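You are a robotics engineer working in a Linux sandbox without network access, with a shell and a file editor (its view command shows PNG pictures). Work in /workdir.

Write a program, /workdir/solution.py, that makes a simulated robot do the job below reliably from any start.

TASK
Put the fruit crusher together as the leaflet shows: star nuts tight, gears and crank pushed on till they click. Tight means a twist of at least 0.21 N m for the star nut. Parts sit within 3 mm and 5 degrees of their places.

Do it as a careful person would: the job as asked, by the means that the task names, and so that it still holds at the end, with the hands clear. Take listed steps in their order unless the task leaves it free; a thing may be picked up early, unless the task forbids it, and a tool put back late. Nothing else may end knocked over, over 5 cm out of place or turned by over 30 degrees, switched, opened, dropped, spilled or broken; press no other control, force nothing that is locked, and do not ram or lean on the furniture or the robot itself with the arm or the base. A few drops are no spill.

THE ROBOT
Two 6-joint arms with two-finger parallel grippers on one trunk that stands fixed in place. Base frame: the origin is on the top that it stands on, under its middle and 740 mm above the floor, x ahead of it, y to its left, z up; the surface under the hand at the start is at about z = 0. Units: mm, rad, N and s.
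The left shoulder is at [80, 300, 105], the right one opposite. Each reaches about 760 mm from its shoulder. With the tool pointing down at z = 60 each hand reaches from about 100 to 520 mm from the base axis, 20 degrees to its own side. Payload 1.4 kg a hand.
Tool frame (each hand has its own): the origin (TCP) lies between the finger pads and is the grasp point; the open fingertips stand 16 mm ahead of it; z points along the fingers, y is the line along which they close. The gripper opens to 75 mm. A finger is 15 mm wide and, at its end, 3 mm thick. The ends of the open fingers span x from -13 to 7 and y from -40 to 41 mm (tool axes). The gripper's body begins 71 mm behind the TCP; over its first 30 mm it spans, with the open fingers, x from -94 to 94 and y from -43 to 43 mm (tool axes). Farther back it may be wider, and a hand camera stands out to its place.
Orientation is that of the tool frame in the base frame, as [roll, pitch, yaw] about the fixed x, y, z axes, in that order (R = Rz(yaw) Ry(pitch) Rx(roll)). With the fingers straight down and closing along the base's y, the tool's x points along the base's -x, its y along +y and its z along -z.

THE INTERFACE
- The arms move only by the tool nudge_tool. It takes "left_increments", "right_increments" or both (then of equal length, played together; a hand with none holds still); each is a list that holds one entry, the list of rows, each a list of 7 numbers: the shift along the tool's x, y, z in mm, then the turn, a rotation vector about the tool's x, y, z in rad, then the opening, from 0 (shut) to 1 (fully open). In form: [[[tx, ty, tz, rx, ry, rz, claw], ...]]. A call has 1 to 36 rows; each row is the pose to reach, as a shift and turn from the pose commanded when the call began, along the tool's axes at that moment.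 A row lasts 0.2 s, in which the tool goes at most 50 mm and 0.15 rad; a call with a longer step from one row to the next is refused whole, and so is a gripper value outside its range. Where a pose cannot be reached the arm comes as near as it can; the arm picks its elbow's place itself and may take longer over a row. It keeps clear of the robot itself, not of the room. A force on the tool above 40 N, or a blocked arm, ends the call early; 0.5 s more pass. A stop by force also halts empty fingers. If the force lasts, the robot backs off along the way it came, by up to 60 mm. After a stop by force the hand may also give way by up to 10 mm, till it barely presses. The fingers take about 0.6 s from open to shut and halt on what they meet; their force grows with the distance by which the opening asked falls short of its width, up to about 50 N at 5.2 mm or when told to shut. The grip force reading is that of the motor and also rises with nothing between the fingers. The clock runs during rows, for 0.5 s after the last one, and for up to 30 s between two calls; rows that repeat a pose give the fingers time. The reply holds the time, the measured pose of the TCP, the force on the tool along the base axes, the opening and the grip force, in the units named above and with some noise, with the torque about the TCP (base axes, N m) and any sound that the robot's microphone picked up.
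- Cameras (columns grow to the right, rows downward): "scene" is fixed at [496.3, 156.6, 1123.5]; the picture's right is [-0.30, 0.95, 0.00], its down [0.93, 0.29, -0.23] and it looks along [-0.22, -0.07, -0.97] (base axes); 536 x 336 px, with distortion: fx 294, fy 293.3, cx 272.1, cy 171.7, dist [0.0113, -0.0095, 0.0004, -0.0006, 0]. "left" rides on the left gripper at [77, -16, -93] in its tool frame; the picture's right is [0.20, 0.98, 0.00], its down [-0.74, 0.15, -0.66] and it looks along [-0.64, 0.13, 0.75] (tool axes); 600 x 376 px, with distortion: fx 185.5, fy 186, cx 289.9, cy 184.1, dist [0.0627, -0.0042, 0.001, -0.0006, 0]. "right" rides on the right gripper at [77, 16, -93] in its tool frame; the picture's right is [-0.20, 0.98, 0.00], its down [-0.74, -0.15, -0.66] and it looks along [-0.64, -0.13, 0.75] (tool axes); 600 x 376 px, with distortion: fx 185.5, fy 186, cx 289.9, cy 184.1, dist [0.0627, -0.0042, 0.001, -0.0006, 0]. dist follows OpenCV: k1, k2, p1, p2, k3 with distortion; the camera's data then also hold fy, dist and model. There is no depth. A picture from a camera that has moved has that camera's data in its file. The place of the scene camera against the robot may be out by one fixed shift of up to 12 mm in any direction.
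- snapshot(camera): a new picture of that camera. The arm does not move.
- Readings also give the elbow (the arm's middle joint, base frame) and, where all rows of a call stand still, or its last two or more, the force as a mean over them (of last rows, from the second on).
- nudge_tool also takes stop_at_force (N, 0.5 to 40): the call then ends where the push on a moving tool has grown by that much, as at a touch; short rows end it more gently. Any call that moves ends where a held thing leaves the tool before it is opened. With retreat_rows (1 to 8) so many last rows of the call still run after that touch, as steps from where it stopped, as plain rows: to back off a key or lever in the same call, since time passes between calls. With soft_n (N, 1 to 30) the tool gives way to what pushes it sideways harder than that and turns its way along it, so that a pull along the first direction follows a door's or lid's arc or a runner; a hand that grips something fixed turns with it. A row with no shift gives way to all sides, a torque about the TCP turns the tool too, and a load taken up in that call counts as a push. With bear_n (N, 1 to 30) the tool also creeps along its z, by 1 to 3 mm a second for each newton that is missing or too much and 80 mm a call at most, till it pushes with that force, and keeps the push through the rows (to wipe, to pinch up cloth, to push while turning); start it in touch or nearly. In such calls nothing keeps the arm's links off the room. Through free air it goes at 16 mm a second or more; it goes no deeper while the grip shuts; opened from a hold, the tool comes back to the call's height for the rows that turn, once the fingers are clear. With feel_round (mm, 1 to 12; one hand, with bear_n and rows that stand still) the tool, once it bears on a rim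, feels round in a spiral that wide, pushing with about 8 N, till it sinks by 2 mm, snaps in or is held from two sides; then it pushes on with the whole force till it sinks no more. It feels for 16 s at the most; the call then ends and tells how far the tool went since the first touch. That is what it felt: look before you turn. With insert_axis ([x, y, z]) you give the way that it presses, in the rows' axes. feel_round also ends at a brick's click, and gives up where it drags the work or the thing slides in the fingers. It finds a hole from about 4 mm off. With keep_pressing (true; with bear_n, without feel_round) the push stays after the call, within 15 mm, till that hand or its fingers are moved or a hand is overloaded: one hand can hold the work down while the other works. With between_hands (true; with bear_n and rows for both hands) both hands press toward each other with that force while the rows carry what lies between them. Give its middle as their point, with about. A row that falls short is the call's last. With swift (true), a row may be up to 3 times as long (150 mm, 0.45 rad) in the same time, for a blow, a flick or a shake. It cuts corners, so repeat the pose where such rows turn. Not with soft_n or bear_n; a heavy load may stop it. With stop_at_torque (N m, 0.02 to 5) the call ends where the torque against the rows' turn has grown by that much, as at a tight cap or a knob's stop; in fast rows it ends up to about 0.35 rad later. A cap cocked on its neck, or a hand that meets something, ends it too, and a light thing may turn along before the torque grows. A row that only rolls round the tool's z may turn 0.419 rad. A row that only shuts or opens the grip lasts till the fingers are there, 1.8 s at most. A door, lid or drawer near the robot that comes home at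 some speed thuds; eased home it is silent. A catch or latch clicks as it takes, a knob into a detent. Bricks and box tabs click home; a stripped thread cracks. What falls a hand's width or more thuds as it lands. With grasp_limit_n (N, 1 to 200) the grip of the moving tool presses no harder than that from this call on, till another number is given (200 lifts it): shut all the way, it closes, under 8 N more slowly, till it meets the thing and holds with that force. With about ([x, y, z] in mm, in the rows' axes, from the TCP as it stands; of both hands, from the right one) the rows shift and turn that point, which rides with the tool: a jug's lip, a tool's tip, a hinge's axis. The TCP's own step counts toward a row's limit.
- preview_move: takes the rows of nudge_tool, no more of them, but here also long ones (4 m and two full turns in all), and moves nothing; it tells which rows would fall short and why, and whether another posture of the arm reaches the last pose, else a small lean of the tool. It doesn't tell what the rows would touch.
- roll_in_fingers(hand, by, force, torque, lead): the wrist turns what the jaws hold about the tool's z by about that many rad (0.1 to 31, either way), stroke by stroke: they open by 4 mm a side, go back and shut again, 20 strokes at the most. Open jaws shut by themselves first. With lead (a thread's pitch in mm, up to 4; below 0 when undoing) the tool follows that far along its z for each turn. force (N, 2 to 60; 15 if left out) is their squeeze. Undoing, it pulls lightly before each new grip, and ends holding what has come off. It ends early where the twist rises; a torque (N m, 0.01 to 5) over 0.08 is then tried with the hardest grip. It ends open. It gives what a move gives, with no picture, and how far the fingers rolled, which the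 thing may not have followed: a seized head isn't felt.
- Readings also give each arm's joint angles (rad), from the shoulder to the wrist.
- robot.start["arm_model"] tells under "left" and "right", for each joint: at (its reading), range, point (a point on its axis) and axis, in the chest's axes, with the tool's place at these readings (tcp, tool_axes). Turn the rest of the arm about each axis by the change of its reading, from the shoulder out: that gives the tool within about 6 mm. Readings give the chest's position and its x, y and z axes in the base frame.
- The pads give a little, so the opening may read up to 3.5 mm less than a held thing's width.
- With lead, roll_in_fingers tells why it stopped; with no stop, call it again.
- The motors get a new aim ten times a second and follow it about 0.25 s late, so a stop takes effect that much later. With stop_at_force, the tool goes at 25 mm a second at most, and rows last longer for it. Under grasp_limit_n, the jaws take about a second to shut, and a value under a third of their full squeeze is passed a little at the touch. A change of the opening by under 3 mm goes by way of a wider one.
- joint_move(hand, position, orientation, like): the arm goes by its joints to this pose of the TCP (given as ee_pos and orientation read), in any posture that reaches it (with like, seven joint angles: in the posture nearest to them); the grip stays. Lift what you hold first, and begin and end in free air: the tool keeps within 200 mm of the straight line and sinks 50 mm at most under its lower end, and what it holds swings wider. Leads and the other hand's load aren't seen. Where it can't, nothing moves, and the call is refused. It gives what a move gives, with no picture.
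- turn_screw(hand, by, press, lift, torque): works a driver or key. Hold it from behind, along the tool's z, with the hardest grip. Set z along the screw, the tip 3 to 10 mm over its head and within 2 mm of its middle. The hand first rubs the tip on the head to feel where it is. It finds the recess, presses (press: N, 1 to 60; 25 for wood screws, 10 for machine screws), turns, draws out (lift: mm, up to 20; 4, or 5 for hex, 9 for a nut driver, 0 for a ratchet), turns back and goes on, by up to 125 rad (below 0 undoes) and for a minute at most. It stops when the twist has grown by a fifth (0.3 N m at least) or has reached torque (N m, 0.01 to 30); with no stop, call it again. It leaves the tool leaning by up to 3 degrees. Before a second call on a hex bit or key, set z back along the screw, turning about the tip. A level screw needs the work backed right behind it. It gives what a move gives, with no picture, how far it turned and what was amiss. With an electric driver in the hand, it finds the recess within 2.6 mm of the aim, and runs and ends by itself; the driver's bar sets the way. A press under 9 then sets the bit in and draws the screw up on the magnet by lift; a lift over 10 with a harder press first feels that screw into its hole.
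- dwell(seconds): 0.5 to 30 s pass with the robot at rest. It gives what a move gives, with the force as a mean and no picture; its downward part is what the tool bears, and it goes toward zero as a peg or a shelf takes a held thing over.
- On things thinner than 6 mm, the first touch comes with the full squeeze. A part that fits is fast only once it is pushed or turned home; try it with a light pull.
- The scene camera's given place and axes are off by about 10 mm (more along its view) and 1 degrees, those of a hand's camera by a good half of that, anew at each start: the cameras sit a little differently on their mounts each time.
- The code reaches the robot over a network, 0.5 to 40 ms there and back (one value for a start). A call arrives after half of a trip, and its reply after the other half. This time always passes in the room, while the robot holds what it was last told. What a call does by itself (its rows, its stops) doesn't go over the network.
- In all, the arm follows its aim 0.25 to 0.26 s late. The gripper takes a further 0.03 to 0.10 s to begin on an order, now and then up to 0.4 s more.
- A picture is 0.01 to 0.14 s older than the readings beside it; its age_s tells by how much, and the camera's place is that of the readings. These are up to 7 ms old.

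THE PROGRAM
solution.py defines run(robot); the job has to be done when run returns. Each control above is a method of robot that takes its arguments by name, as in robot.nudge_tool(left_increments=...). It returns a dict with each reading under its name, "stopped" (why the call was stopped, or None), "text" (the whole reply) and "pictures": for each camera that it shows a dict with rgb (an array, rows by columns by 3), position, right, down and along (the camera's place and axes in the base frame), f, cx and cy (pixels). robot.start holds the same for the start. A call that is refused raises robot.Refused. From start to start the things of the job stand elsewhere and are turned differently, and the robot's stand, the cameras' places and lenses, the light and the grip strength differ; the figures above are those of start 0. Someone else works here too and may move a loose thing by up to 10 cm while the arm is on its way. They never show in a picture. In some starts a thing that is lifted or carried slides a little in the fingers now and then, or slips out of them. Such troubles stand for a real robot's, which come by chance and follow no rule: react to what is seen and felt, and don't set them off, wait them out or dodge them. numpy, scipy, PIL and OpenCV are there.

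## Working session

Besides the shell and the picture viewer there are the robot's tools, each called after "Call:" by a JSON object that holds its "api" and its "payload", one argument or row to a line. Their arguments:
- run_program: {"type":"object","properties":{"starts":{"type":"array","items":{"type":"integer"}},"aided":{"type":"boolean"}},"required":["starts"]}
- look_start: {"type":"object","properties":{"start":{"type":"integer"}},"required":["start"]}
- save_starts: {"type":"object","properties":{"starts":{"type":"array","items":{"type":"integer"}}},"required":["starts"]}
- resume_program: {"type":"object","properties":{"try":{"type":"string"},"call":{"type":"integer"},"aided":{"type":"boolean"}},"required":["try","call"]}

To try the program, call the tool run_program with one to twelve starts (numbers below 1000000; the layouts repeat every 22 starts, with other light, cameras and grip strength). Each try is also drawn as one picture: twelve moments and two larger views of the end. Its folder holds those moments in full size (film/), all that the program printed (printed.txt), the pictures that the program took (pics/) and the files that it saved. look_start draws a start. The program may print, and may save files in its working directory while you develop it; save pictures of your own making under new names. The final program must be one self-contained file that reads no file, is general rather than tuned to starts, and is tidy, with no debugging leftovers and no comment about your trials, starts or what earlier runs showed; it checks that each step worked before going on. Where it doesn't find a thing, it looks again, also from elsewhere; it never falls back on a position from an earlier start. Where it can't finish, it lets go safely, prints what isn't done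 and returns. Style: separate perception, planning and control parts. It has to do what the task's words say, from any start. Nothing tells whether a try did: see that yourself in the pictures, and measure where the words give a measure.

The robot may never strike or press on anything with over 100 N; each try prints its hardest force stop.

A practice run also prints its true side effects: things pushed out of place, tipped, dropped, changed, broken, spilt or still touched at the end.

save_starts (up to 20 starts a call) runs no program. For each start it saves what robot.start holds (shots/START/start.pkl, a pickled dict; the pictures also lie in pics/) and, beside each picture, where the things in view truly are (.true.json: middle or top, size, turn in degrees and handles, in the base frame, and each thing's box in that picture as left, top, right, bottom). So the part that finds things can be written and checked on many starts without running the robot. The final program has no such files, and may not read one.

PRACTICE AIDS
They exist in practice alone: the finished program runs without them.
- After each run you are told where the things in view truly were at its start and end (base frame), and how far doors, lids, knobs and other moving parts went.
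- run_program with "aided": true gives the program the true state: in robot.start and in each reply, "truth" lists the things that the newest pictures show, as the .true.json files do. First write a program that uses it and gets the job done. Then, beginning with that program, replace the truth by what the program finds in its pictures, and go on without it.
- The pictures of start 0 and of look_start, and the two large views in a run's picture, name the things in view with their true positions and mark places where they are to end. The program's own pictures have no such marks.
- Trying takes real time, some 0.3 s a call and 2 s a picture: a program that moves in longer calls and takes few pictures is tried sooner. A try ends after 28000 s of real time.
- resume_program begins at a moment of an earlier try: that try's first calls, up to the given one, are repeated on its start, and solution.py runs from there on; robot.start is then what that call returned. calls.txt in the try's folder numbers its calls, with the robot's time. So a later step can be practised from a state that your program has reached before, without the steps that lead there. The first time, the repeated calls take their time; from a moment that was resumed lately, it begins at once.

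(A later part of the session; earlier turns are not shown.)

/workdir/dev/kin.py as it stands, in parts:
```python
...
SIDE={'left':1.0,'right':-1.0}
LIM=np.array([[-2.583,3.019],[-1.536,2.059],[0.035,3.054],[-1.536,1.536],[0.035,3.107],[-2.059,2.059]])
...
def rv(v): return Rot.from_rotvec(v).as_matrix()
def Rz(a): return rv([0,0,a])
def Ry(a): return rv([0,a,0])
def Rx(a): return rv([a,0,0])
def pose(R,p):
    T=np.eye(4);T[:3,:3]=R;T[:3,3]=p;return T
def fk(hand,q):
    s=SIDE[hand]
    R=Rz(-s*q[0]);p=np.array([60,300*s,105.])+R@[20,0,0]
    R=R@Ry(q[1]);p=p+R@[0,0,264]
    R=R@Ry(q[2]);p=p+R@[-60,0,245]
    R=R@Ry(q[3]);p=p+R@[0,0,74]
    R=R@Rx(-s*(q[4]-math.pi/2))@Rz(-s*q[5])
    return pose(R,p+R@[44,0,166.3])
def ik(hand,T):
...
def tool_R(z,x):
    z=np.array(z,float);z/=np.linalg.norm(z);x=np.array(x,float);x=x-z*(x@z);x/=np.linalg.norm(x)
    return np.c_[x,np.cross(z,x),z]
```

View /workdir/out/a.png

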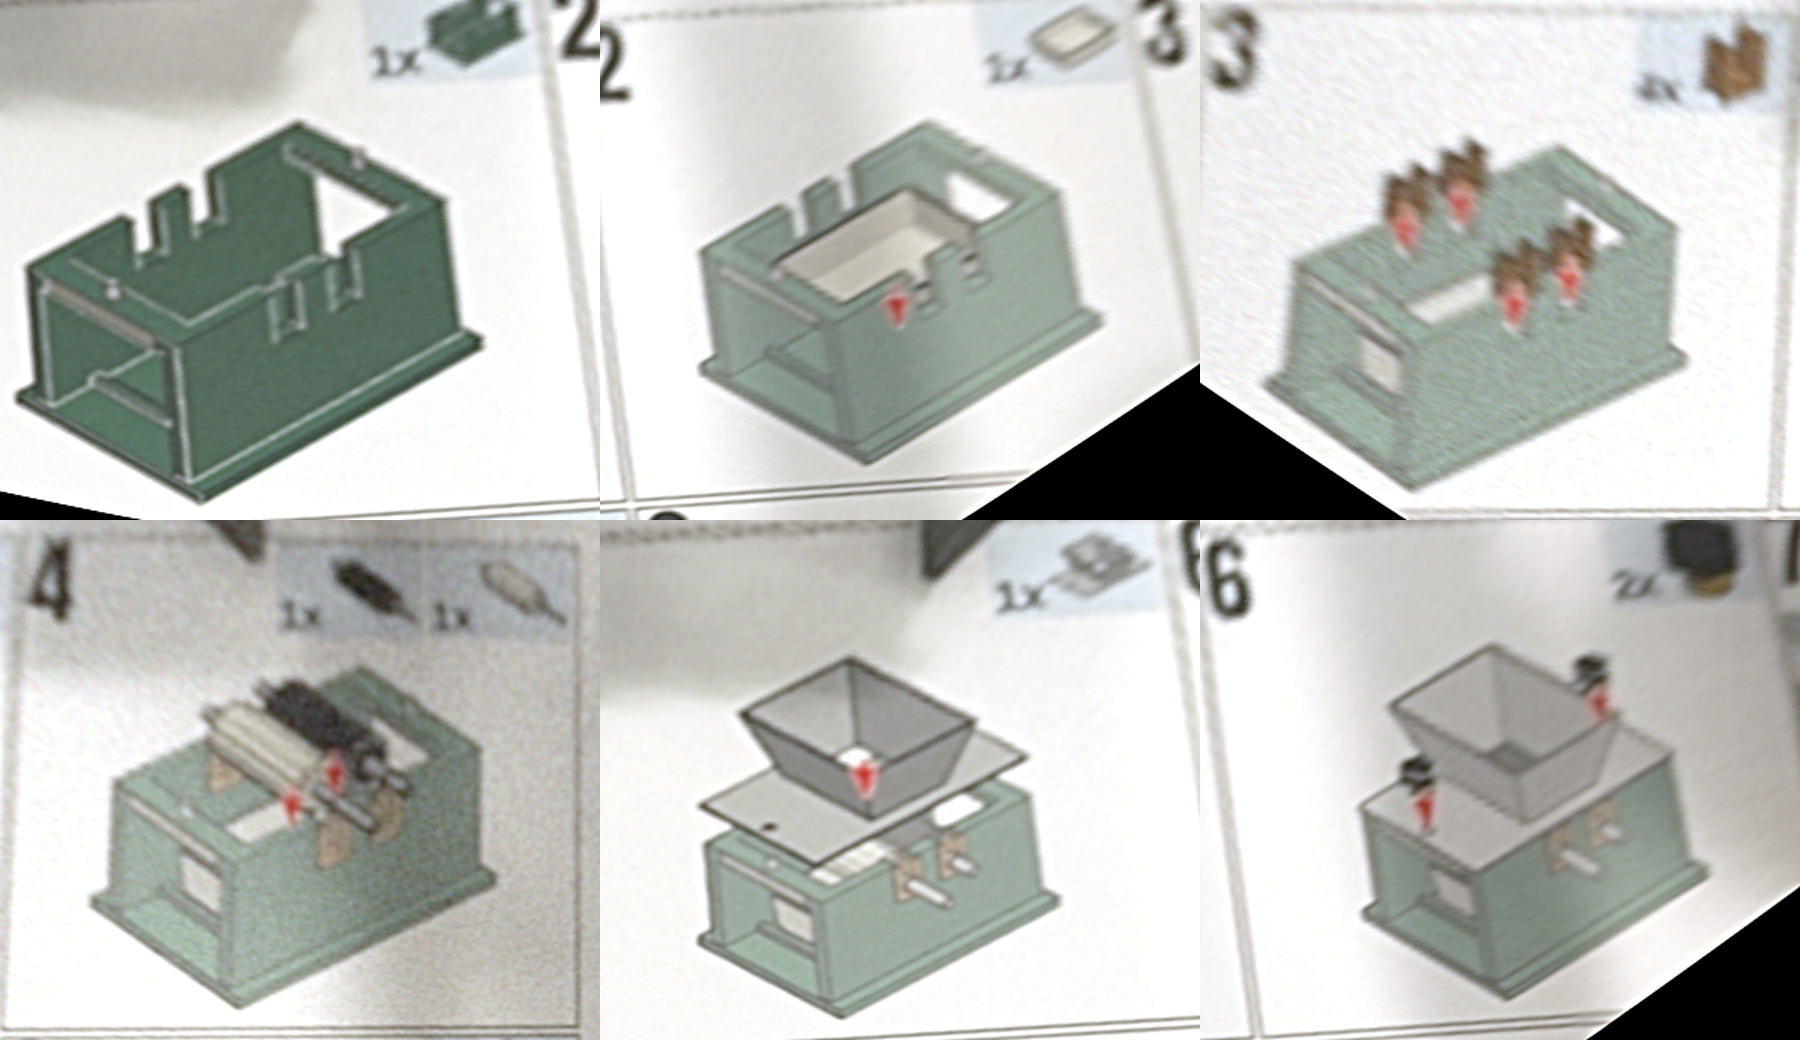

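View /workdir/out/b.png

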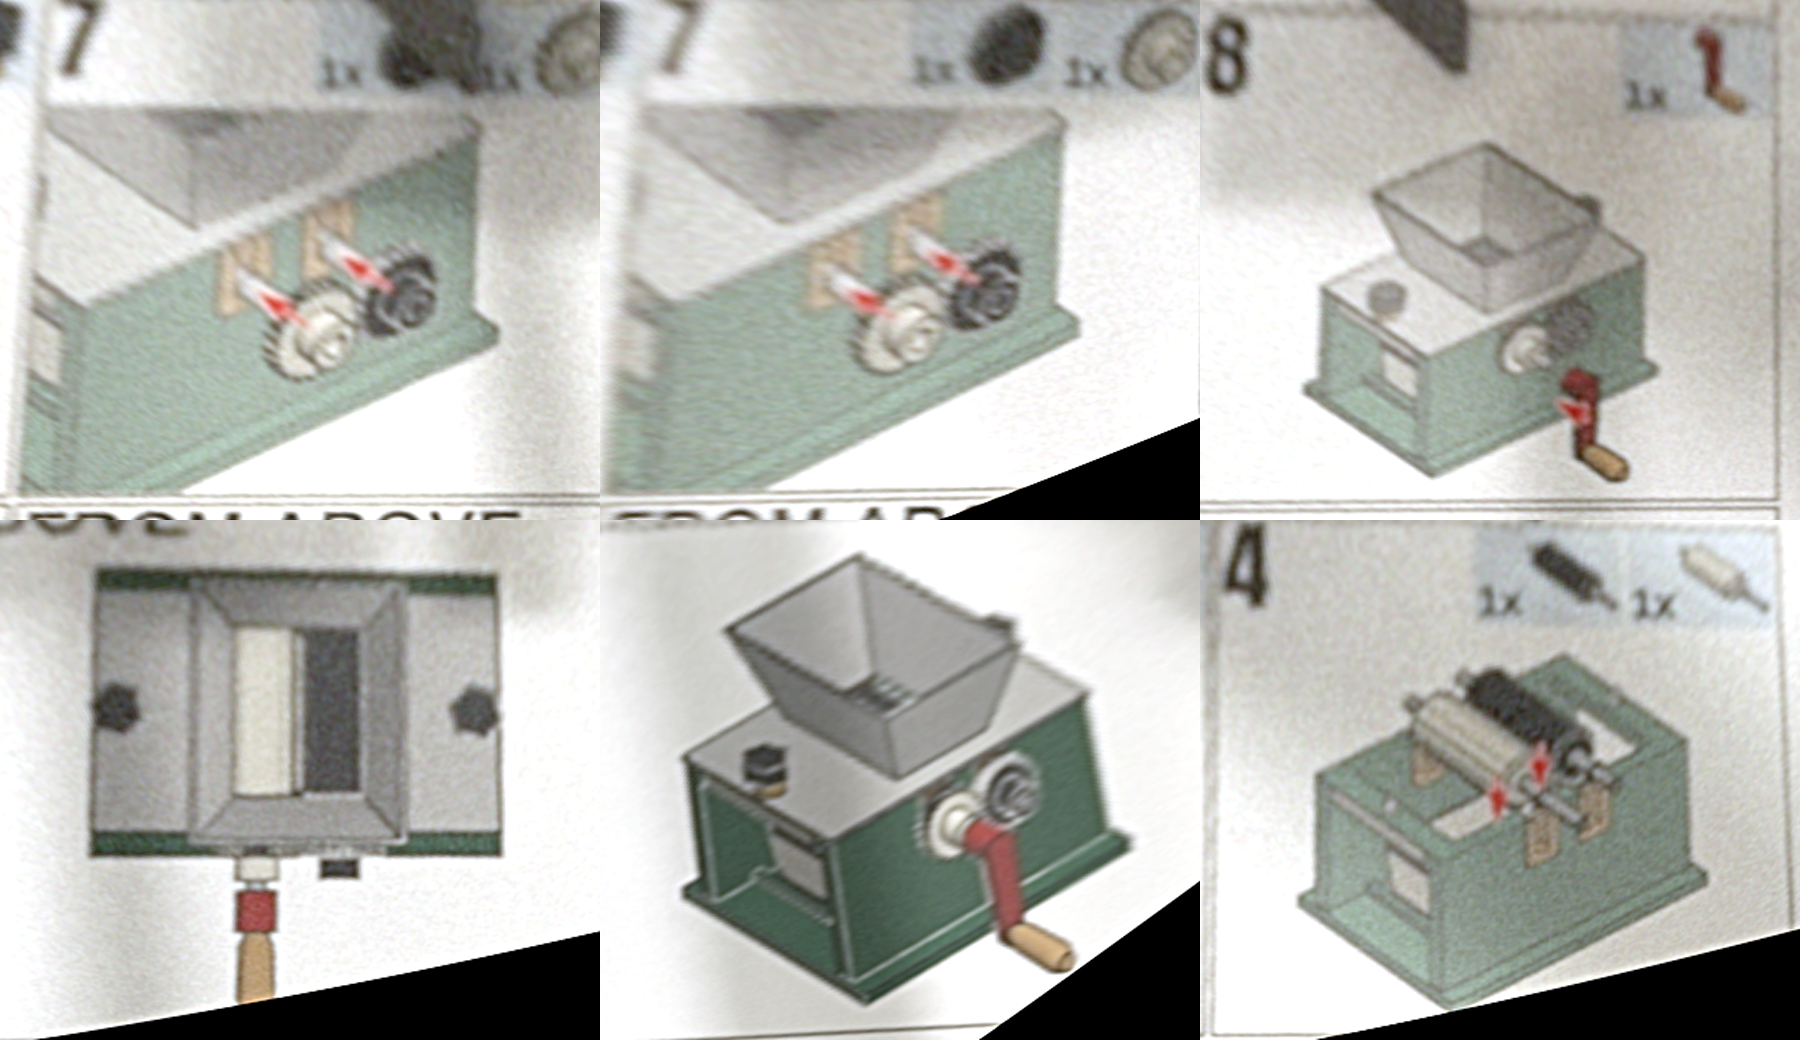

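```bash
cd /workdir
cat > dev/survey_lib.py <<'E'
import pickle
def cam_mount(h):
    s=SIDE[h]
    al=np.array([-.641,.133*s,.756]);ri=np.array([.203*s,.979,0]);al/=np.linalg.norm(al);ri-=al*(ri@al);ri/=np.linalg.norm(ri)
    return pose(np.c_[ri,np.cross(al,ri),al],[77,-16*s,-93])
def hand_spheres(h):
    S=[]
    for y in (-1,1):
        S+=[(0,39*y,12,6),(-5,42*y,-5,10),(-15,45*y,-30,16),(-30,45*y,-55,25)]
    S+=[(-44,0,-90,45),(-70,25,-86,25),(-70,-25,-86,25),(-44,0,-130,40),(-44,0,-170,45),(77,-16*SIDE[h],-98,26),(35,0,-105,22)]
    return np.array(S,float)
def spheres(h,q):
    T=fk(h,q);S=hand_spheres(h);P=S[:,:3]@T[:3,:3].T+T[:3,3]
    s=SIDE[h];R=Rz(-s*q[0]);p0=np.array([60,300*s,105.])+R@[20,0,0];R=R@Ry(q[1]);p1=p0+R@[0,0,264];R=R@Ry(q[2]);p2=p1+R@[-60,0,245];R=R@Ry(q[3]);p3=p2+R@[-40,0,74]
    A=[p0+(p1-p0)*t for t in (.5,.75,1)]+[p1+(p2-p1)*t for t in (.25,.5,.75,1)]+[p3]
    return np.vstack([P,A]),np.r_[S[:,3],[42]*8]
def clear(h,q,boxes):
    P,r=spheres(h,q);m=(P[:,2]-12-r).min()
    for c,sz,yaw in boxes:
        d=np.abs((P-c)@Rz(yaw))-np.array(sz)/2
        m=min(m,(np.linalg.norm(np.maximum(d,0),axis=1)-r).min())
    m=min(m,(np.linalg.norm(P[:,:2],axis=1)-r-45).min())
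    return m
def boxes_of(truth):
    B=[]
    for t in truth:
        if 'size' not in t or 'board' in t['name']: continue
        z0,z1=t['foot_top_z'];s=list(t['size'])
        if t['tilt']>45: s=[40,s[2],0] if 'roller' in t['name'] else [40,40,0]
        B.append((np.array([*t['centre'][:2],(z0+z1)/2]),[s[0],s[1],z1-z0],math.radians(t['yaw'])))
    return B
def find_view(h,P,az,el,boxes,dmin=70):
    M=cam_mount(h);Mi=np.linalg.inv(M)
    d=np.array([math.cos(el)*math.cos(az),math.cos(el)*math.sin(az),math.sin(el)])
    for dist in np.arange(dmin,300,15):
        best=None
        for roll in np.arange(0,6.28,.3):
            for up in (.35,.5):
                R=tool_R(-d,Rz(az)@[0,1,0])@Rz(roll)@Rx(-up)
                T=pose(R,np.array(P)+d*dist)@Mi
                q=ik(h,T)
                if q is None: continue
                mg=min((q-LIM[:,0]).min(),(LIM[:,1]-q).min())
                if mg<.08 or abs(q[0])>1.6 or abs(q[4]-1.57)>1.1: continue
                c=clear(h,q,boxes)
                if c>22 and (best is None or c>best[0]): best=(c,q,dist)
        if best: return best
def meas(r,h): return pose(Rot.from_euler('xyz',r[h+'_orientation']).as_matrix(),r[h+'_ee_pos'])
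def joints(r,h): return np.array(r[h+'_joint angles'])[[0,1,3,4,5,6]]
class Arm:
    def __init__(s,robot,h):
        s.robot=robot;s.h=h;s.C=meas(robot.start,h);s.grip=1.0;s.r=robot.start
        s.sync(s.C)
    def sync(s,T):
        s.r=s.robot.joint_move(hand=s.h,position=T[:3,3].tolist(),orientation=Rot.from_matrix(T[:3,:3]).as_euler('xyz').tolist());s.C=T.copy()
    def send(s,Ts,**kw):
        for i in range(0,len(Ts),36):
            rows=[]
            for T in Ts[i:i+36]:
                D=np.linalg.inv(s.C)@T;rows.append([*D[:3,3].tolist(),*Rot.from_matrix(D[:3,:3]).as_rotvec().tolist(),s.grip])
            s.r=s.robot.nudge_tool(**{s.h+'_increments':[rows]},**kw);s.C=Ts[i:i+36][-1].copy()
            if s.r['stopped'] or 'out of reach' in s.r['text']: print('!!',s.r['text'])
        return s.r
    def jpath(s,qs):
        Ts=[];q0=ik(s.h,s.C)
        for q in qs:
            n=1
            while True:
                seg=[fk(s.h,q0+(q-q0)*k/n) for k in range(n+1)]
                if all(np.linalg.norm(a[:3,3]-b[:3,3])<40 and np.linalg.norm(Rot.from_matrix(a[:3,:3].T@b[:3,:3]).as_rotvec())<.13 for a,b in zip(seg,seg[1:])): break
                n+=1
            Ts+=seg[1:];q0=q
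        return s.send(Ts)
    def line(s,T,step=20,**kw):
        D=np.linalg.inv(s.C)@T;w=Rot.from_matrix(D[:3,:3]).as_rotvec()
        n=int(max(np.linalg.norm(D[:3,3])/step,np.linalg.norm(w)/.12))+1
        return s.send([s.C@pose(rv(w*k/n),D[:3,3]*k/n) for k in range(1,n+1)],**kw)
    def goto(s,q,boxes):
        q0=ik(s.h,s.C)
        def ok(a,b): return all(clear(s.h,a+(b-a)*t,boxes)>15 for t in np.linspace(.08,.92,12))
        if ok(q0,q): return s.jpath([q])
        for lift in (.15,.3,.5,.7):
            a=q0.copy();b=q.copy();a[1]-=lift;b[1]-=lift
            if ok(q0,a) and ok(a,b) and ok(b,q): return s.jpath([a,b,q])
        print('no path')
E
cat > dev/ex2.py <<'E'
def run(robot):
    LOG=[]
    truth=robot.start['truth'];B=boxes_of(truth)
    A={h:Arm(robot,h) for h in SIDE}
    park={h:np.array([-.5,-.3,1.6,1.3,1.57,0]) for h in SIDE}
    for h in SIDE: A[h].goto(park[h],B)
    by={}
    for t in truth: by.setdefault(t['name'],[]).append(np.array(t['centre']))
    F=by['crusher frame'][0]
    d=math.radians
    jobs={'left':[('frame',F+[0,0,50],az,el,130) for az,el in ((0,89),(90,60),(90,30),(45,45),(135,45),(0,50),(180,50),(90,10))]
        +[('slots',F+[0,55,40],az,el,70) for az,el in ((90,80),(90,30),(45,30),(-90,50))]
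        +[('stud',F+[95,0,52],az,el,60) for az,el in ((90,80),(90,20),(0,20))]
        +[('rollers',(by['long-shafted roller'][0]+by['short-shafted roller'][0])/2,az,el,110) for az,el in ((0,89),(0,45),(90,40),(180,50),(-60,50))]
        +[('shaft',by['long-shafted roller'][0]+[0,70,0],az,el,60) for az,el in ((90,30),(0,89),(45,40))]
        +[('bgear',by['black gear'][0],az,el,60) for az,el in ((0,89),(0,40))]
        +[('wgear',by['white gear'][0],az,el,60) for az,el in ((180,80),(180,40))]
        +[('crank',by['crank'][0],az,el,80) for az,el in ((180,80),(235,30),(55,40),(145,35))]
        +[('nut',by['star nut'][1],az,el,60) for az,el in ((180,80),(90,25))],
      'right':[('frame',F+[0,0,50],az,el,130) for az,el in ((-90,60),(-90,30),(-45,45),(-135,45),(-10,25))]
        +[('dish',by['pulp dish'][0],az,el,100) for az,el in ((0,89),(-90,45),(0,35))]
        +[('hopper',by['hopper'][0],az,el,130) for az,el in ((0,89),(54,35),(-36,30),(0,50),(-126,40))]
        +[('bearing',by['bearing'][2],az,el,50) for az,el in ((180,85),(-53,30),(-143,30),(-100,45),(127,50))]}
    for h in SIDE:
        for name,P,az,el,dm in jobs[h]:
            v=find_view(h,P,d(az),d(el),B,dm)
            print(h,name,az,el,v)
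            if v and A[h].goto(v[1],B):
                r=robot.snapshot(camera=h);r['tag']=(name,az,el);r['cmd']=v[1];LOG.append(r)
        A[h].goto(park[h],B)
    pickle.dump(LOG,open('log.pkl','wb'))
E
cat dev/kin.py dev/survey_lib.py dev/ex2.py > solution.py; python3 -c "import solution"
```

```text
(no output)
```

Call:
{"api": "run_program", "payload": {
  "starts": [0],
  "aided": true
}}

```text
start 0: the program ran to its end; ended at 152 s after 70 calls; force stops 3, the hardest at 40 N; side effects: none; picture: runs/004_start0/film.png
truly, at the start (base frame, mm): pulp dish middle [250.0, -140.0, 30.0], turned 90.0 degrees; bearing middle [347.0, -113.0, 29.0], turned -69.0 degrees; bearing middle [429.0, -25.0, 29.0], turned 135.0 degrees; bearing middle [450.0, -72.0, 29.0], turned -53.0 degrees; bearing middle [434.0, 63.0, 29.0], turned 134.0 degrees; long-shafted roller middle [214.0, 209.0, 32.0], turned 0.0 degrees; short-shafted roller middle [299.0, 199.0, 32.0], turned 0.0 degrees; hopper middle [249.0, -334.0, 46.0], turned -36.0 degrees; white gear middle [502.0, 171.0, 19.0], turned -136.0 degrees; black gear middle [336.0, 445.0, 22.0], turned -80.0 degrees; crank middle [459.0, 420.0, 38.0], turned -35.0 degrees; star nut middle [211.0, 461.0, 12.0], turned 122.0 degrees; star nut middle [437.0, 123.0, 24.0], turned 35.0 degrees; crusher board middle [330.0, 20.0, 13.0], turned 90.0 degrees; crusher frame middle [290.0, 10.0, 70.0], turned 90.0 degrees; pink straining cloth middle [399.0, 729.0, 13.0], its own corners [[316.0, 848.0, 1.0], [301.0, 629.0, 2.0], [470.0, 603.0, 2.0], [475.0, 837.0, 1.0]], 37% lying open
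truly, at the end (base frame, mm): pulp dish middle [233.0, -159.0, 30.0], turned 85.0 degrees; bearing middle [429.0, -25.0, 29.0], turned 135.0 degrees; bearing middle [450.0, -72.0, 29.0], turned -53.0 degrees; bearing middle [436.0, 69.0, 29.0], turned 111.0 degrees; long-shafted roller middle [214.0, 209.0, 32.0], turned 0.0 degrees; short-shafted roller middle [299.0, 199.0, 32.0], turned 0.0 degrees; hopper middle [249.0, -334.0, 46.0], turned -36.0 degrees; white gear middle [502.0, 171.0, 19.0], turned -136.0 degrees; black gear middle [336.0, 445.0, 22.0], turned -80.0 degrees; crank middle [459.0, 420.0, 38.0], turned -35.0 degrees; star nut middle [211.0, 461.0, 12.0], turned 122.0 degrees; star nut middle [437.0, 123.0, 24.0], turned 35.0 degrees; crusher frame middle [274.0, -26.0, 70.0], turned 64.0 degrees; crusher board middle [330.0, 20.0, 13.0], turned 90.0 degrees
837828,  0.77182179,  0.96848352,
       -0.68871593]), np.int64(130))
right frame -45 45 None
right frame -135 45 (np.float64(31.644843489985277), array([0.91000283, 0.17268401, 1.49391324, 0.90070585, 1.60503041,
       0.05494522]), np.int64(130))
right frame -10 25 None
right dish 0 89 (np.float64(29.16114941510999), array([0.37724534, 0.35891057, 1.5749741 , 1.39156446, 1.43113825,
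       0.46039872]), np.int64(175))
!! clock: 119.3
left_ee_pos: [239.2, 217.4, 369.6]
left_orientation: [2.651, 0.824, 2.231]
left_wrist_force: [-0.8, -0.1, 1.0]
left_ft_torque: [-0.01, 0.01, 0.03]
left_finger_gap: 75.0
left_grip_force: 0.0
left_joint angles: [0.782, -0.468, 0.0, 1.302, 1.445, 1.963, -0.096]
left_elbow: [-9.9, 370.0, 340.9]
right_ee_pos: [305.9, -155.9, 128.1]
right_orientation: [3.04, -0.131, 3.059]
right_wrist_force: [3.3, 1.9, 2.1]
right_ft_torque: [-0.06, 0.05, 0.0]
right_finger_gap: 75.0
right_grip_force: 0.0
right_joint angles: [0.375, 0.251, 0.0, 1.56, 1.401, 1.422, 0.459]
right_elbow: [140.1, -267.9, 361.1]
right joints allow a turn about the tool's z of: [1.571, -2.618]
chest position: [-0.0, -0.2, 105.0]
chest axes: [[1.0, 0.0, 0.0], [0.0, 1.0, 0.0], [0.0, 0.0, 1.0]]
stops so far: 3, the hardest at 40 N
stopped in row 16 (right hand): the force on the tool passed its limit at 40 N (the readings are from after the stop); the commanded pose is now the measured one
right dish -90 45 (np.float64(30.725915865642676), array([ 0.5350413 , -0.21311561,  2.15217484,  0.91513886,  1.06537998,
       -1.0206102 ]), np.int64(145))
right dish 0 35 None
right hopper 0 89 (np.float64(30.286932753010248), array([-0.92288361, -0.5933874 ,  2.26943665,  1.4317021 ,  1.37563792,
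        1.57672303]), np.int64(190))
right hopper 54 35 None
right hopper -36 30 None
right hopper 0 50 None
right hopper -126 40 (np.float64(27.301824362665016), array([-0.56261001, -0.33649508,  2.14380313,  1.32556419,  0.90853057,
       -1.56325084]), np.int64(160))
right bearing 180 85 (np.float64(29.717408245708107), array([0.25197125, 0.78961236, 1.00700955, 1.31614934, 1.38616145,
       1.10039692]), np.int64(140))
right bearing -53 30 None
right bearing -143 30 (np.float64(27.24760695877498), array([0.27111768, 0.28734591, 1.94539754, 0.09176057, 1.1402947 ,
       0.28649368]), np.int64(125))
right bearing -100 45 (np.float64(27.26171207512587), array([ 0.34255611,  0.92210669,  0.76480623,  1.25604744,  0.95426223,
       -0.49556801]), np.int64(125))
right bearing 127 50 None
```

```bash
cd /workdir; grep -v -E "^(left_|right_|chest|       )" runs/004_start0/printed.txt | cut -c1-220; grep -A12 '!!' runs/004_start0/printed.txt | grep -E "ee_pos|orient|angles|clock" | head -40
```

```text
left frame 0 89 (np.float64(26.00586676884214), array([ 1.25161695,  0.1681408 ,  1.49633634,  1.44446294,  1.76451212,
left frame 90 60 (np.float64(34.96693568171611), array([ 0.91320351,  0.46264295,  1.01203305,  1.43514605,  1.35791922,
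left frame 90 30 (np.float64(37.02853240545127), array([ 0.70642277,  0.00852177,  1.73734067,  0.79597567,  0.94786766,
left frame 45 45 None
left frame 135 45 (np.float64(31.368340195653786), array([0.88043391, 0.1133061 , 1.56167183, 0.89247634, 1.59243289,
left frame 0 50 None
left frame 180 50 (np.float64(28.7690959475583), array([0.90464355, 0.24474777, 1.36780193, 1.18920313, 1.9272018 ,
left frame 90 10 (np.float64(33.95740096272249), array([ 0.52836462, -0.18352183,  2.12815118,  0.33285732,  0.61840297,
left slots 90 80 (np.float64(22.290854743586678), array([ 0.29275625, -0.11038358,  2.05699752,  1.07743355,  1.19994598,
left slots 90 30 (np.float64(27.028532405451443), array([ 0.55811083, -0.09255693,  1.85851515,  0.87457461,  0.87009741,
left slots 45 30 None
left slots -90 50 None
left stud 90 80 (np.float64(32.8851918068392), array([ 0.99113078,  0.36801616,  1.19681206,  1.41749611,  1.68883229,
left stud 90 20 (np.float64(30.4351617875081), array([ 0.4931937 ,  0.25154217,  1.54028034,  0.73613161,  0.70773368,
left stud 0 20 None
left rollers 0 89 (np.float64(24.459184141020657), array([-0.09671339,  0.00675114,  1.99871533,  1.25409698,  1.38365583,
left rollers 0 45 None
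left rollers 90 40 (np.float64(27.05018007757289), array([ 0.19142843, -0.25975117,  2.19865627,  1.09246082,  0.91702773,
left rollers 180 50 (np.float64(23.429540378748243), array([ 0.44490325, -0.40763967,  2.29887248,  0.79308081,  1.74575608,
left rollers -60 50 None
left shaft 90 30 None
left shaft 0 89 (np.float64(29.297449934309903), array([-0.85434204, -0.93473217,  2.63871837,  1.39382034,  1.37746075,
!! clock: 67.2
left hand out of reach, approached as far as the arm can: row 15 (row 15: the arm would meet the robot's body; short by 7.0 mm and 0.14 rad)
left joints allow a turn about the tool's z of: [1.047, -0.175]
left shaft 45 40 None
left bgear 0 89 (np.float64(34.29516536165569), array([-0.91719279,  0.01730699,  2.09626704,  0.99661004,  1.37509747,
left bgear 0 40 None
left wgear 180 80 (np.float64(28.637572058733603), array([0.0360307 , 0.90093151, 0.79135161, 1.37718374, 1.38915543,
!! clock: 73.7
left joints allow a turn about the tool's z of: [2.793, -1.222]
stops so far: 1, the hardest at 40 N
stopped in row 17 (left hand): the force on the tool passed its limit at 40 N (the readings are from after the stop); the commanded pose is now the measured one
left wgear 180 40 (np.float64(22.910799593246026), array([0.27303732, 0.52482131, 1.5478515 , 0.41951953, 1.70783283,
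left crank 180 80 (np.float64(25.53392693009432), array([-0.04574003,  0.78116251,  1.01541734,  1.32004212,  1.71612721,
left crank 235 30 (np.float64(27.125139330558085), array([-0.32121687,  0.17976223,  2.05177242,  0.12315882,  1.95476736,
left crank 55 40 None
left crank 145 35 (np.float64(25.236301006403746), array([-0.41240185,  0.17493414,  1.82410732,  0.66084316,  0.97210462,
left nut 180 80 (np.float64(25.716589531157062), array([0.19378889, 0.8265421 , 0.96236464, 1.40224074, 1.31366856,
!! clock: 96.4
left joints allow a turn about the tool's z of: [2.793, -1.396]
stops so far: 2, the hardest at 40 N
stopped in row 19 (left hand): the force on the tool passed its limit at 40 N (the readings are from after the stop); the commanded pose is now the measured one
left nut 90 25 (np.float64(23.550492138767012), array([ 0.24087349,  0.13296824,  2.08663973,  0.47141136,  0.7079488 ,
!! clock: 102.1
left hand out of reach, approached as far as the arm can: row 25 (row 25: joint 6 at its end (1 is at the shoulder); short by 5.0 mm and 0.105 rad)
left joints allow a turn about the tool's z of: [0.0, -4.363]
stops so far: 2, the hardest at 40 N
right frame -90 60 (np.float64(30.22087329610136), array([ 1.01946092,  0.40669271,  1.10325089,  1.34830831,  1.43510075,
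right frame -90 30 (np.float64(37.47609469946198), array([ 0.74779441,  0.0599477 ,  1.68837828,  0.77182179,  0.96848352,
right frame -45 45 None
right frame -135 45 (np.float64(31.644843489985277), array([0.91000283, 0.17268401, 1.49391324, 0.90070585, 1.60503041,
right frame -10 25 None
right dish 0 89 (np.float64(29.16114941510999), array([0.37724534, 0.35891057, 1.5749741 , 1.39156446, 1.43113825,
!! clock: 119.3
right joints allow a turn about the tool's z of: [1.571, -2.618]
stops so far: 3, the hardest at 40 N
stopped in row 16 (right hand): the force on the tool passed its limit at 40 N (the readings are from after the stop); the commanded pose is now the measured one
right dish -90 45 (np.float64(30.725915865642676), array([ 0.5350413 , -0.21311561,  2.15217484,  0.91513886,  1.06537998,
right dish 0 35 None
right hopper 0 89 (np.float64(30.286932753010248), array([-0.92288361, -0.5933874 ,  2.26943665,  1.4317021 ,  1.37563792,
right hopper 54 35 None
right hopper -36 30 None
right hopper 0 50 None
right hopper -126 40 (np.float64(27.301824362665016), array([-0.56261001, -0.33649508,  2.14380313,  1.32556419,  0.90853057,
right bearing 180 85 (np.float64(29.717408245708107), array([0.25197125, 0.78961236, 1.00700955, 1.31614934, 1.38616145,
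right bearing -53 30 None
right bearing -143 30 (np.float64(27.24760695877498), array([0.27111768, 0.28734591, 1.94539754, 0.09176057, 1.1402947 ,
right bearing -100 45 (np.float64(27.26171207512587), array([ 0.34255611,  0.92210669,  0.76480623,  1.25604744,  0.95426223,
right bearing 127 50 None
!! clock: 67.2
left_ee_pos: [205.8, 297.7, 93.5]
left_orientation: [-2.793, 0.166, -1.775]
left_joint angles: [-0.278, -0.852, 0.0, 2.485, 1.124, 1.55, 1.065]
right_ee_pos: [276.8, -417.7, 252.6]
right_orientation: [-3.139, 0.533, 2.637]
!! clock: 73.7
left_ee_pos: [288.8, -58.1, 69.5]
left_orientation: [2.99, 0.213, 2.827]
left_joint angles: [1.033, 0.705, 0.0, 1.079, 1.3, 1.824, 0.73]
right_ee_pos: [276.8, -417.6, 252.5]
right_orientation: [-3.14, 0.53, 2.639]
!! clock: 96.4
left_ee_pos: [215.9, -34.5, 58.9]
left_orientation: [2.908, 0.08, 2.539]
left_joint angles: [1.176, 0.6, 0.0, 1.311, 1.293, 1.81, 0.592]
right_ee_pos: [276.8, -417.5, 252.5]
right_orientation: [-3.14, 0.53, 2.639]
!! clock: 102.1
left_ee_pos: [185.9, 3.9, 105.2]
left_orientation: [2.761, 0.155, 0.061]
left_joint angles: [1.161, -0.138, 0.0, 2.075, 0.888, 1.306, -1.848]
right_ee_pos: [276.8, -417.5, 252.5]
right_orientation: [-3.14, 0.53, 2.639]
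!! clock: 119.3
left_ee_pos: [239.2, 217.4, 369.6]
left_orientation: [2.651, 0.824, 2.231]
left_joint angles: [0.782, -0.468, 0.0, 1.302, 1.445, 1.963, -0.096]
right_ee_pos: [305.9, -155.9, 128.1]
right_orientation: [3.04, -0.131, 3.059]
```

View /workdir/runs/004_start0/film.png

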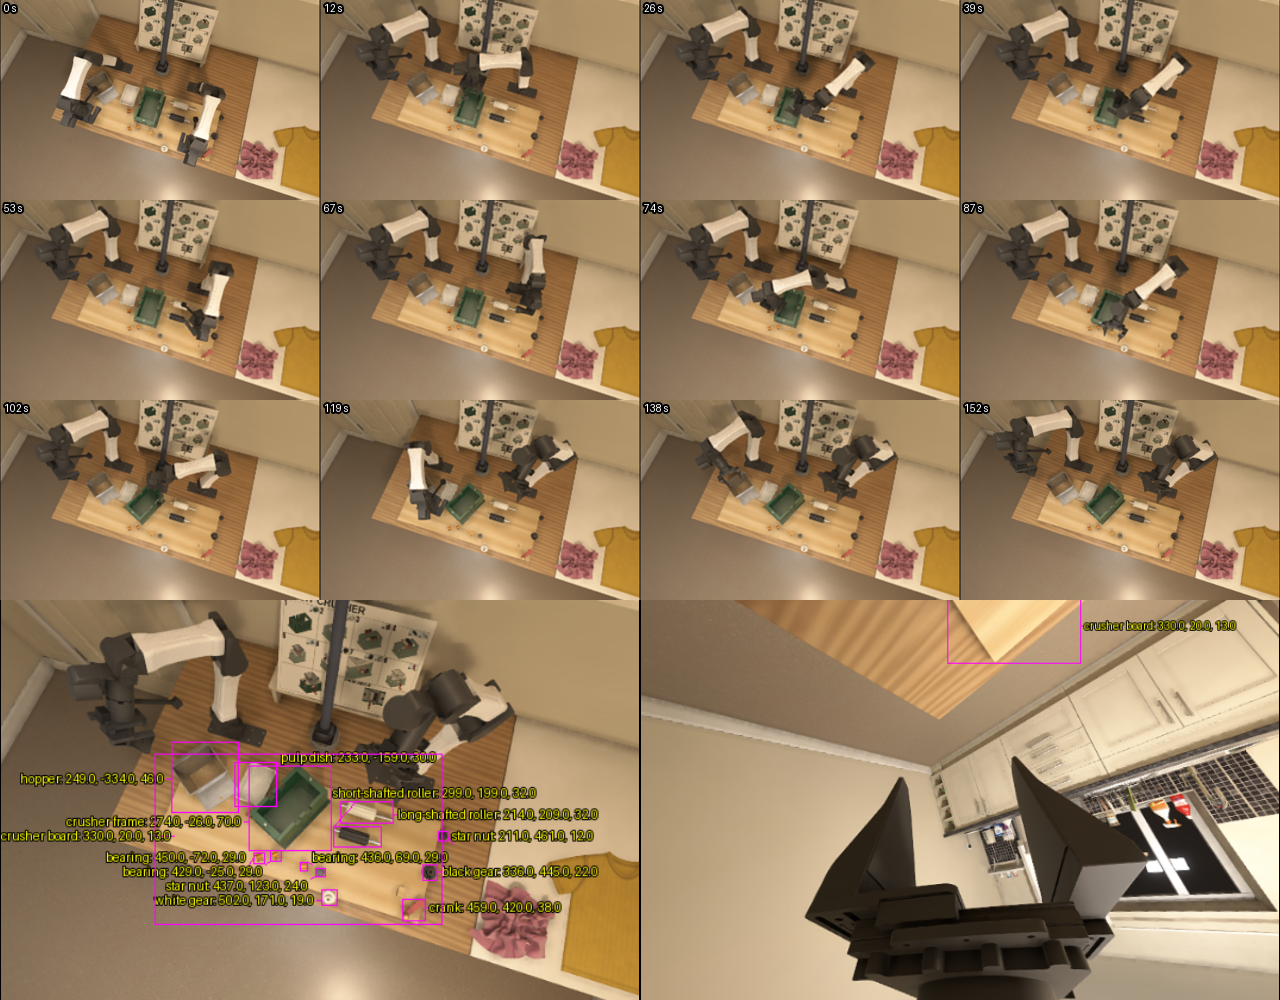

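```bash
cd /workdir; cat > dev/mont.py <<'E'
import pickle, cv2, numpy as np, sys
def gam(im,g=.7): return ((im/255.)**g*255).astype(np.uint8)
def montage(ims,cols,path='out/a.png'):
    h=max(i.shape[0] for i in ims);w=max(i.shape[1] for i in ims)
    rows=-(-len(ims)//cols);o=np.zeros((rows*h,cols*w,3),np.uint8)
    for k,i in enumerate(ims): o[k//cols*h:k//cols*h+i.shape[0],k%cols*w:k%cols*w+i.shape[1]]=i
    cv2.imwrite(path,o)
if __name__=='__main__':
    L=pickle.load(open(sys.argv[1],'rb'));idx=eval(sys.argv[2]);sc=float(sys.argv[3]);cols=int(sys.argv[4])
    box=eval(sys.argv[5]) if len(sys.argv)>5 else (0,0,600,376)
    ims=[]
    for i in idx:
        r=L[i];p=list(r['pictures'].values())[0]
        im=gam(p['rgb'][box[1]:box[3],box[0]:box[2],::-1]);im=cv2.resize(im,None,fx=sc,fy=sc,interpolation=cv2.INTER_CUBIC)
        cv2.putText(im,f"{i} {r.get('tag','')}",(5,im.shape[0]-8),0,.6,(0,255,255),1);ims.append(im)
    montage(ims,cols)
E
python3 dev/mont.py runs/004_start0/log.pkl "range(0,12)" 1.3 3 "(60,0,540,260)"
```

```text
(no output)
```

View /workdir/out/a.png

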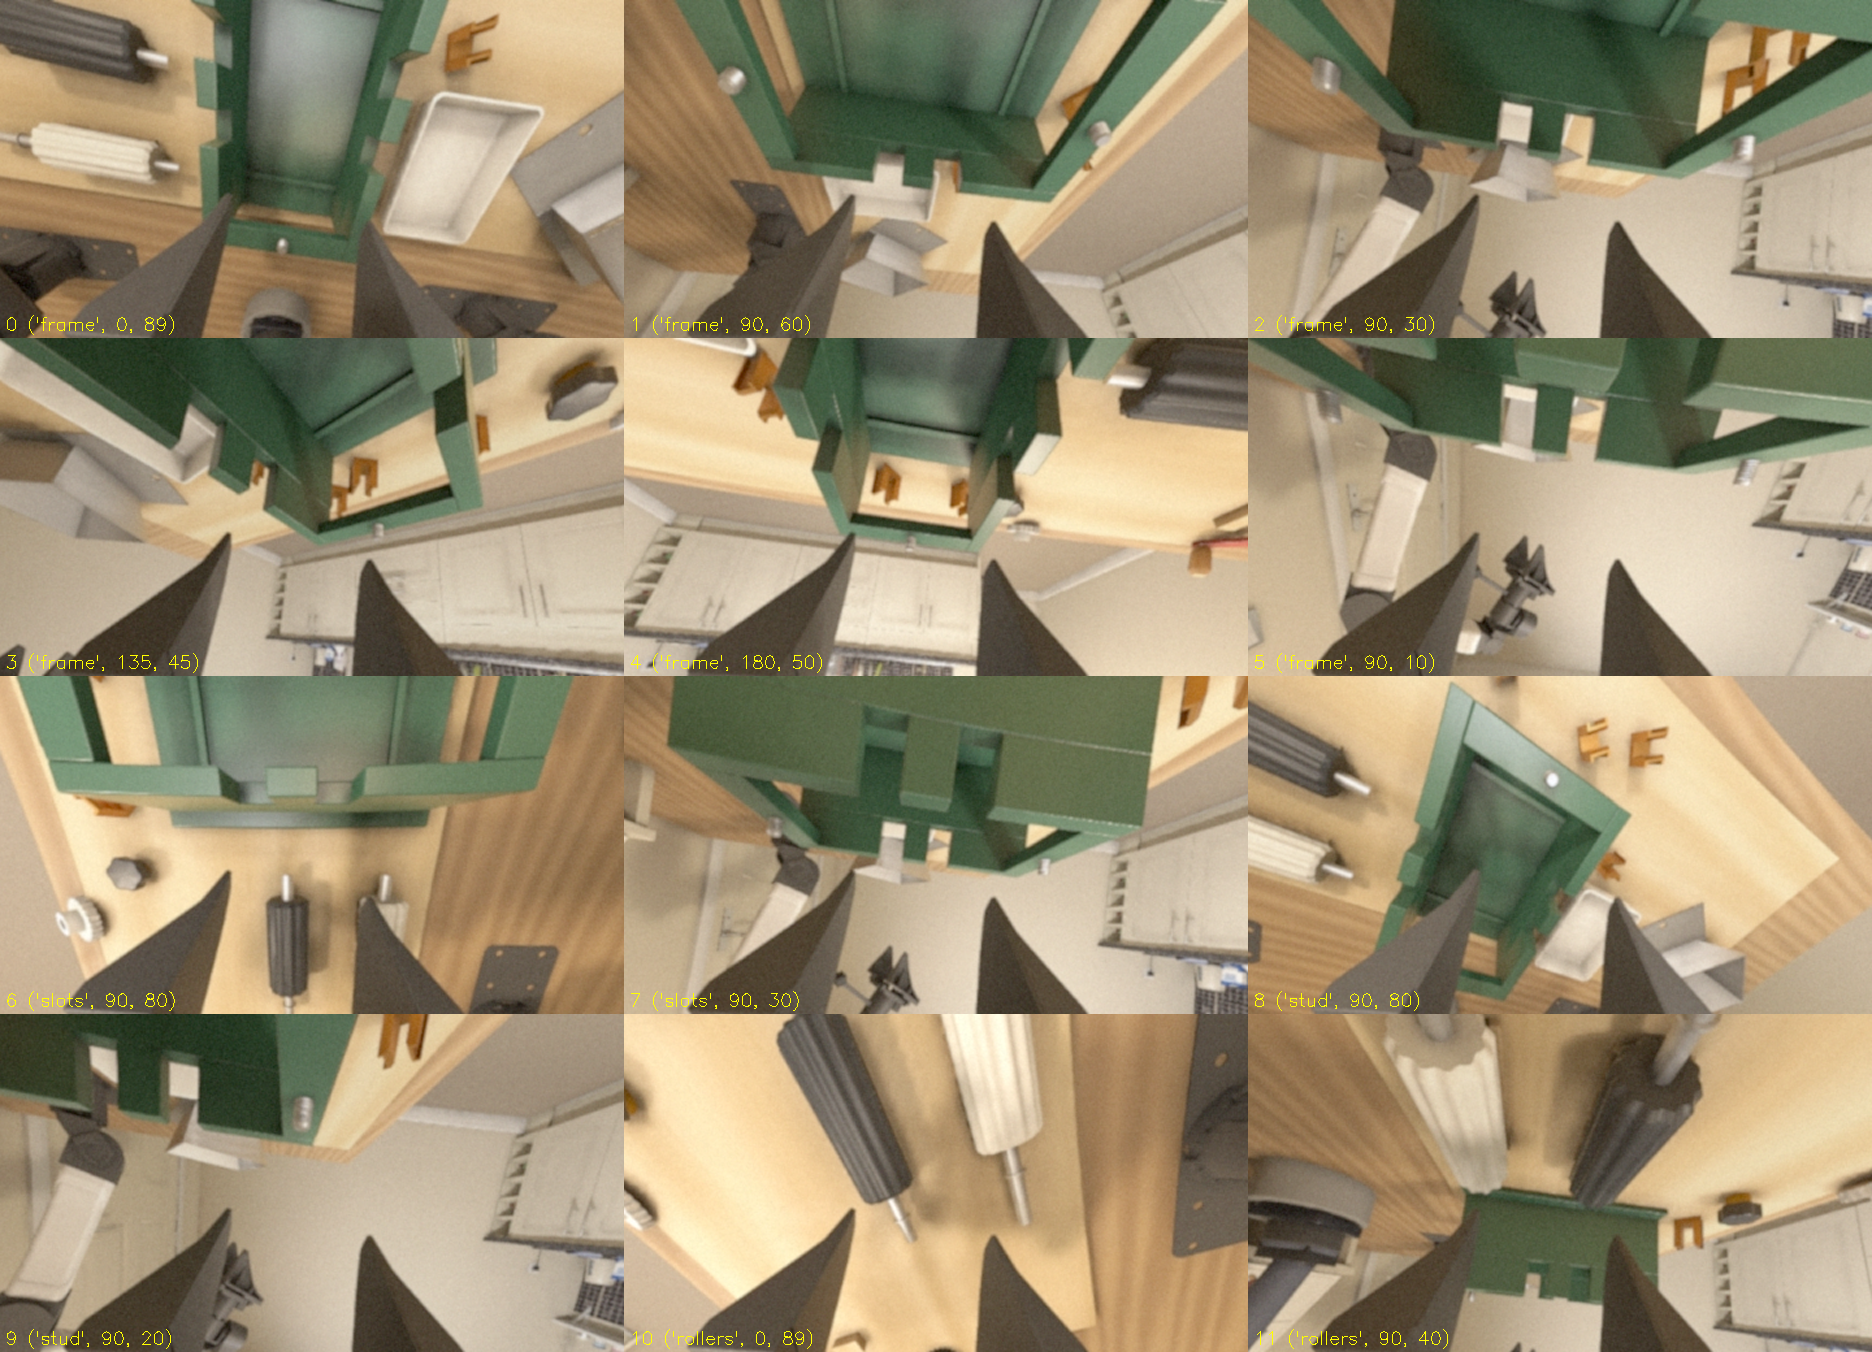

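```bash
cd /workdir; python3 - <<'E'
import pickle
L=pickle.load(open('runs/004_start0/log.pkl','rb'))
print([(i,r['tag']) for i,r in enumerate(L)])
E
python3 dev/mont.py runs/004_start0/log.pkl "[12,13,23,24,26,27,28,29,30,31,32,22]" 1.3 3 "(60,0,540,260)"
```

```text
[(0, ('frame', 0, 89)), (1, ('frame', 90, 60)), (2, ('frame', 90, 30)), (3, ('frame', 135, 45)), (4, ('frame', 180, 50)), (5, ('frame', 90, 10)), (6, ('slots', 90, 80)), (7, ('slots', 90, 30)), (8, ('stud', 90, 80)), (9, ('stud', 90, 20)), (10, ('rollers', 0, 89)), (11, ('rollers', 90, 40)), (12, ('rollers', 180, 50)), (13, ('shaft', 0, 89)), (14, ('bgear', 0, 89)), (15, ('wgear', 180, 80)), (16, ('wgear', 180, 40)), (17, ('crank', 180, 80)), (18, ('crank', 235, 30)), (19, ('crank', 145, 35)), (20, ('nut', 180, 80)), (21, ('nut', 90, 25)), (22, ('frame', -90, 60)), (23, ('frame', -90, 30)), (24, ('frame', -135, 45)), (25, ('dish', 0, 89)), (26, ('dish', -90, 45)), (27, ('hopper', 0, 89)), (28, ('hopper', -126, 40)), (29, ('bearing', 180, 85)), (30, ('bearing', -143, 30)), (31, ('bearing', -100, 45))]Traceback (most recent call last):
  File "/workdir/dev/mont.py", line 13, in <module>
    r=L[i];p=list(r['pictures'].values())[0]
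      ~^^^
IndexError: list index out of range
```

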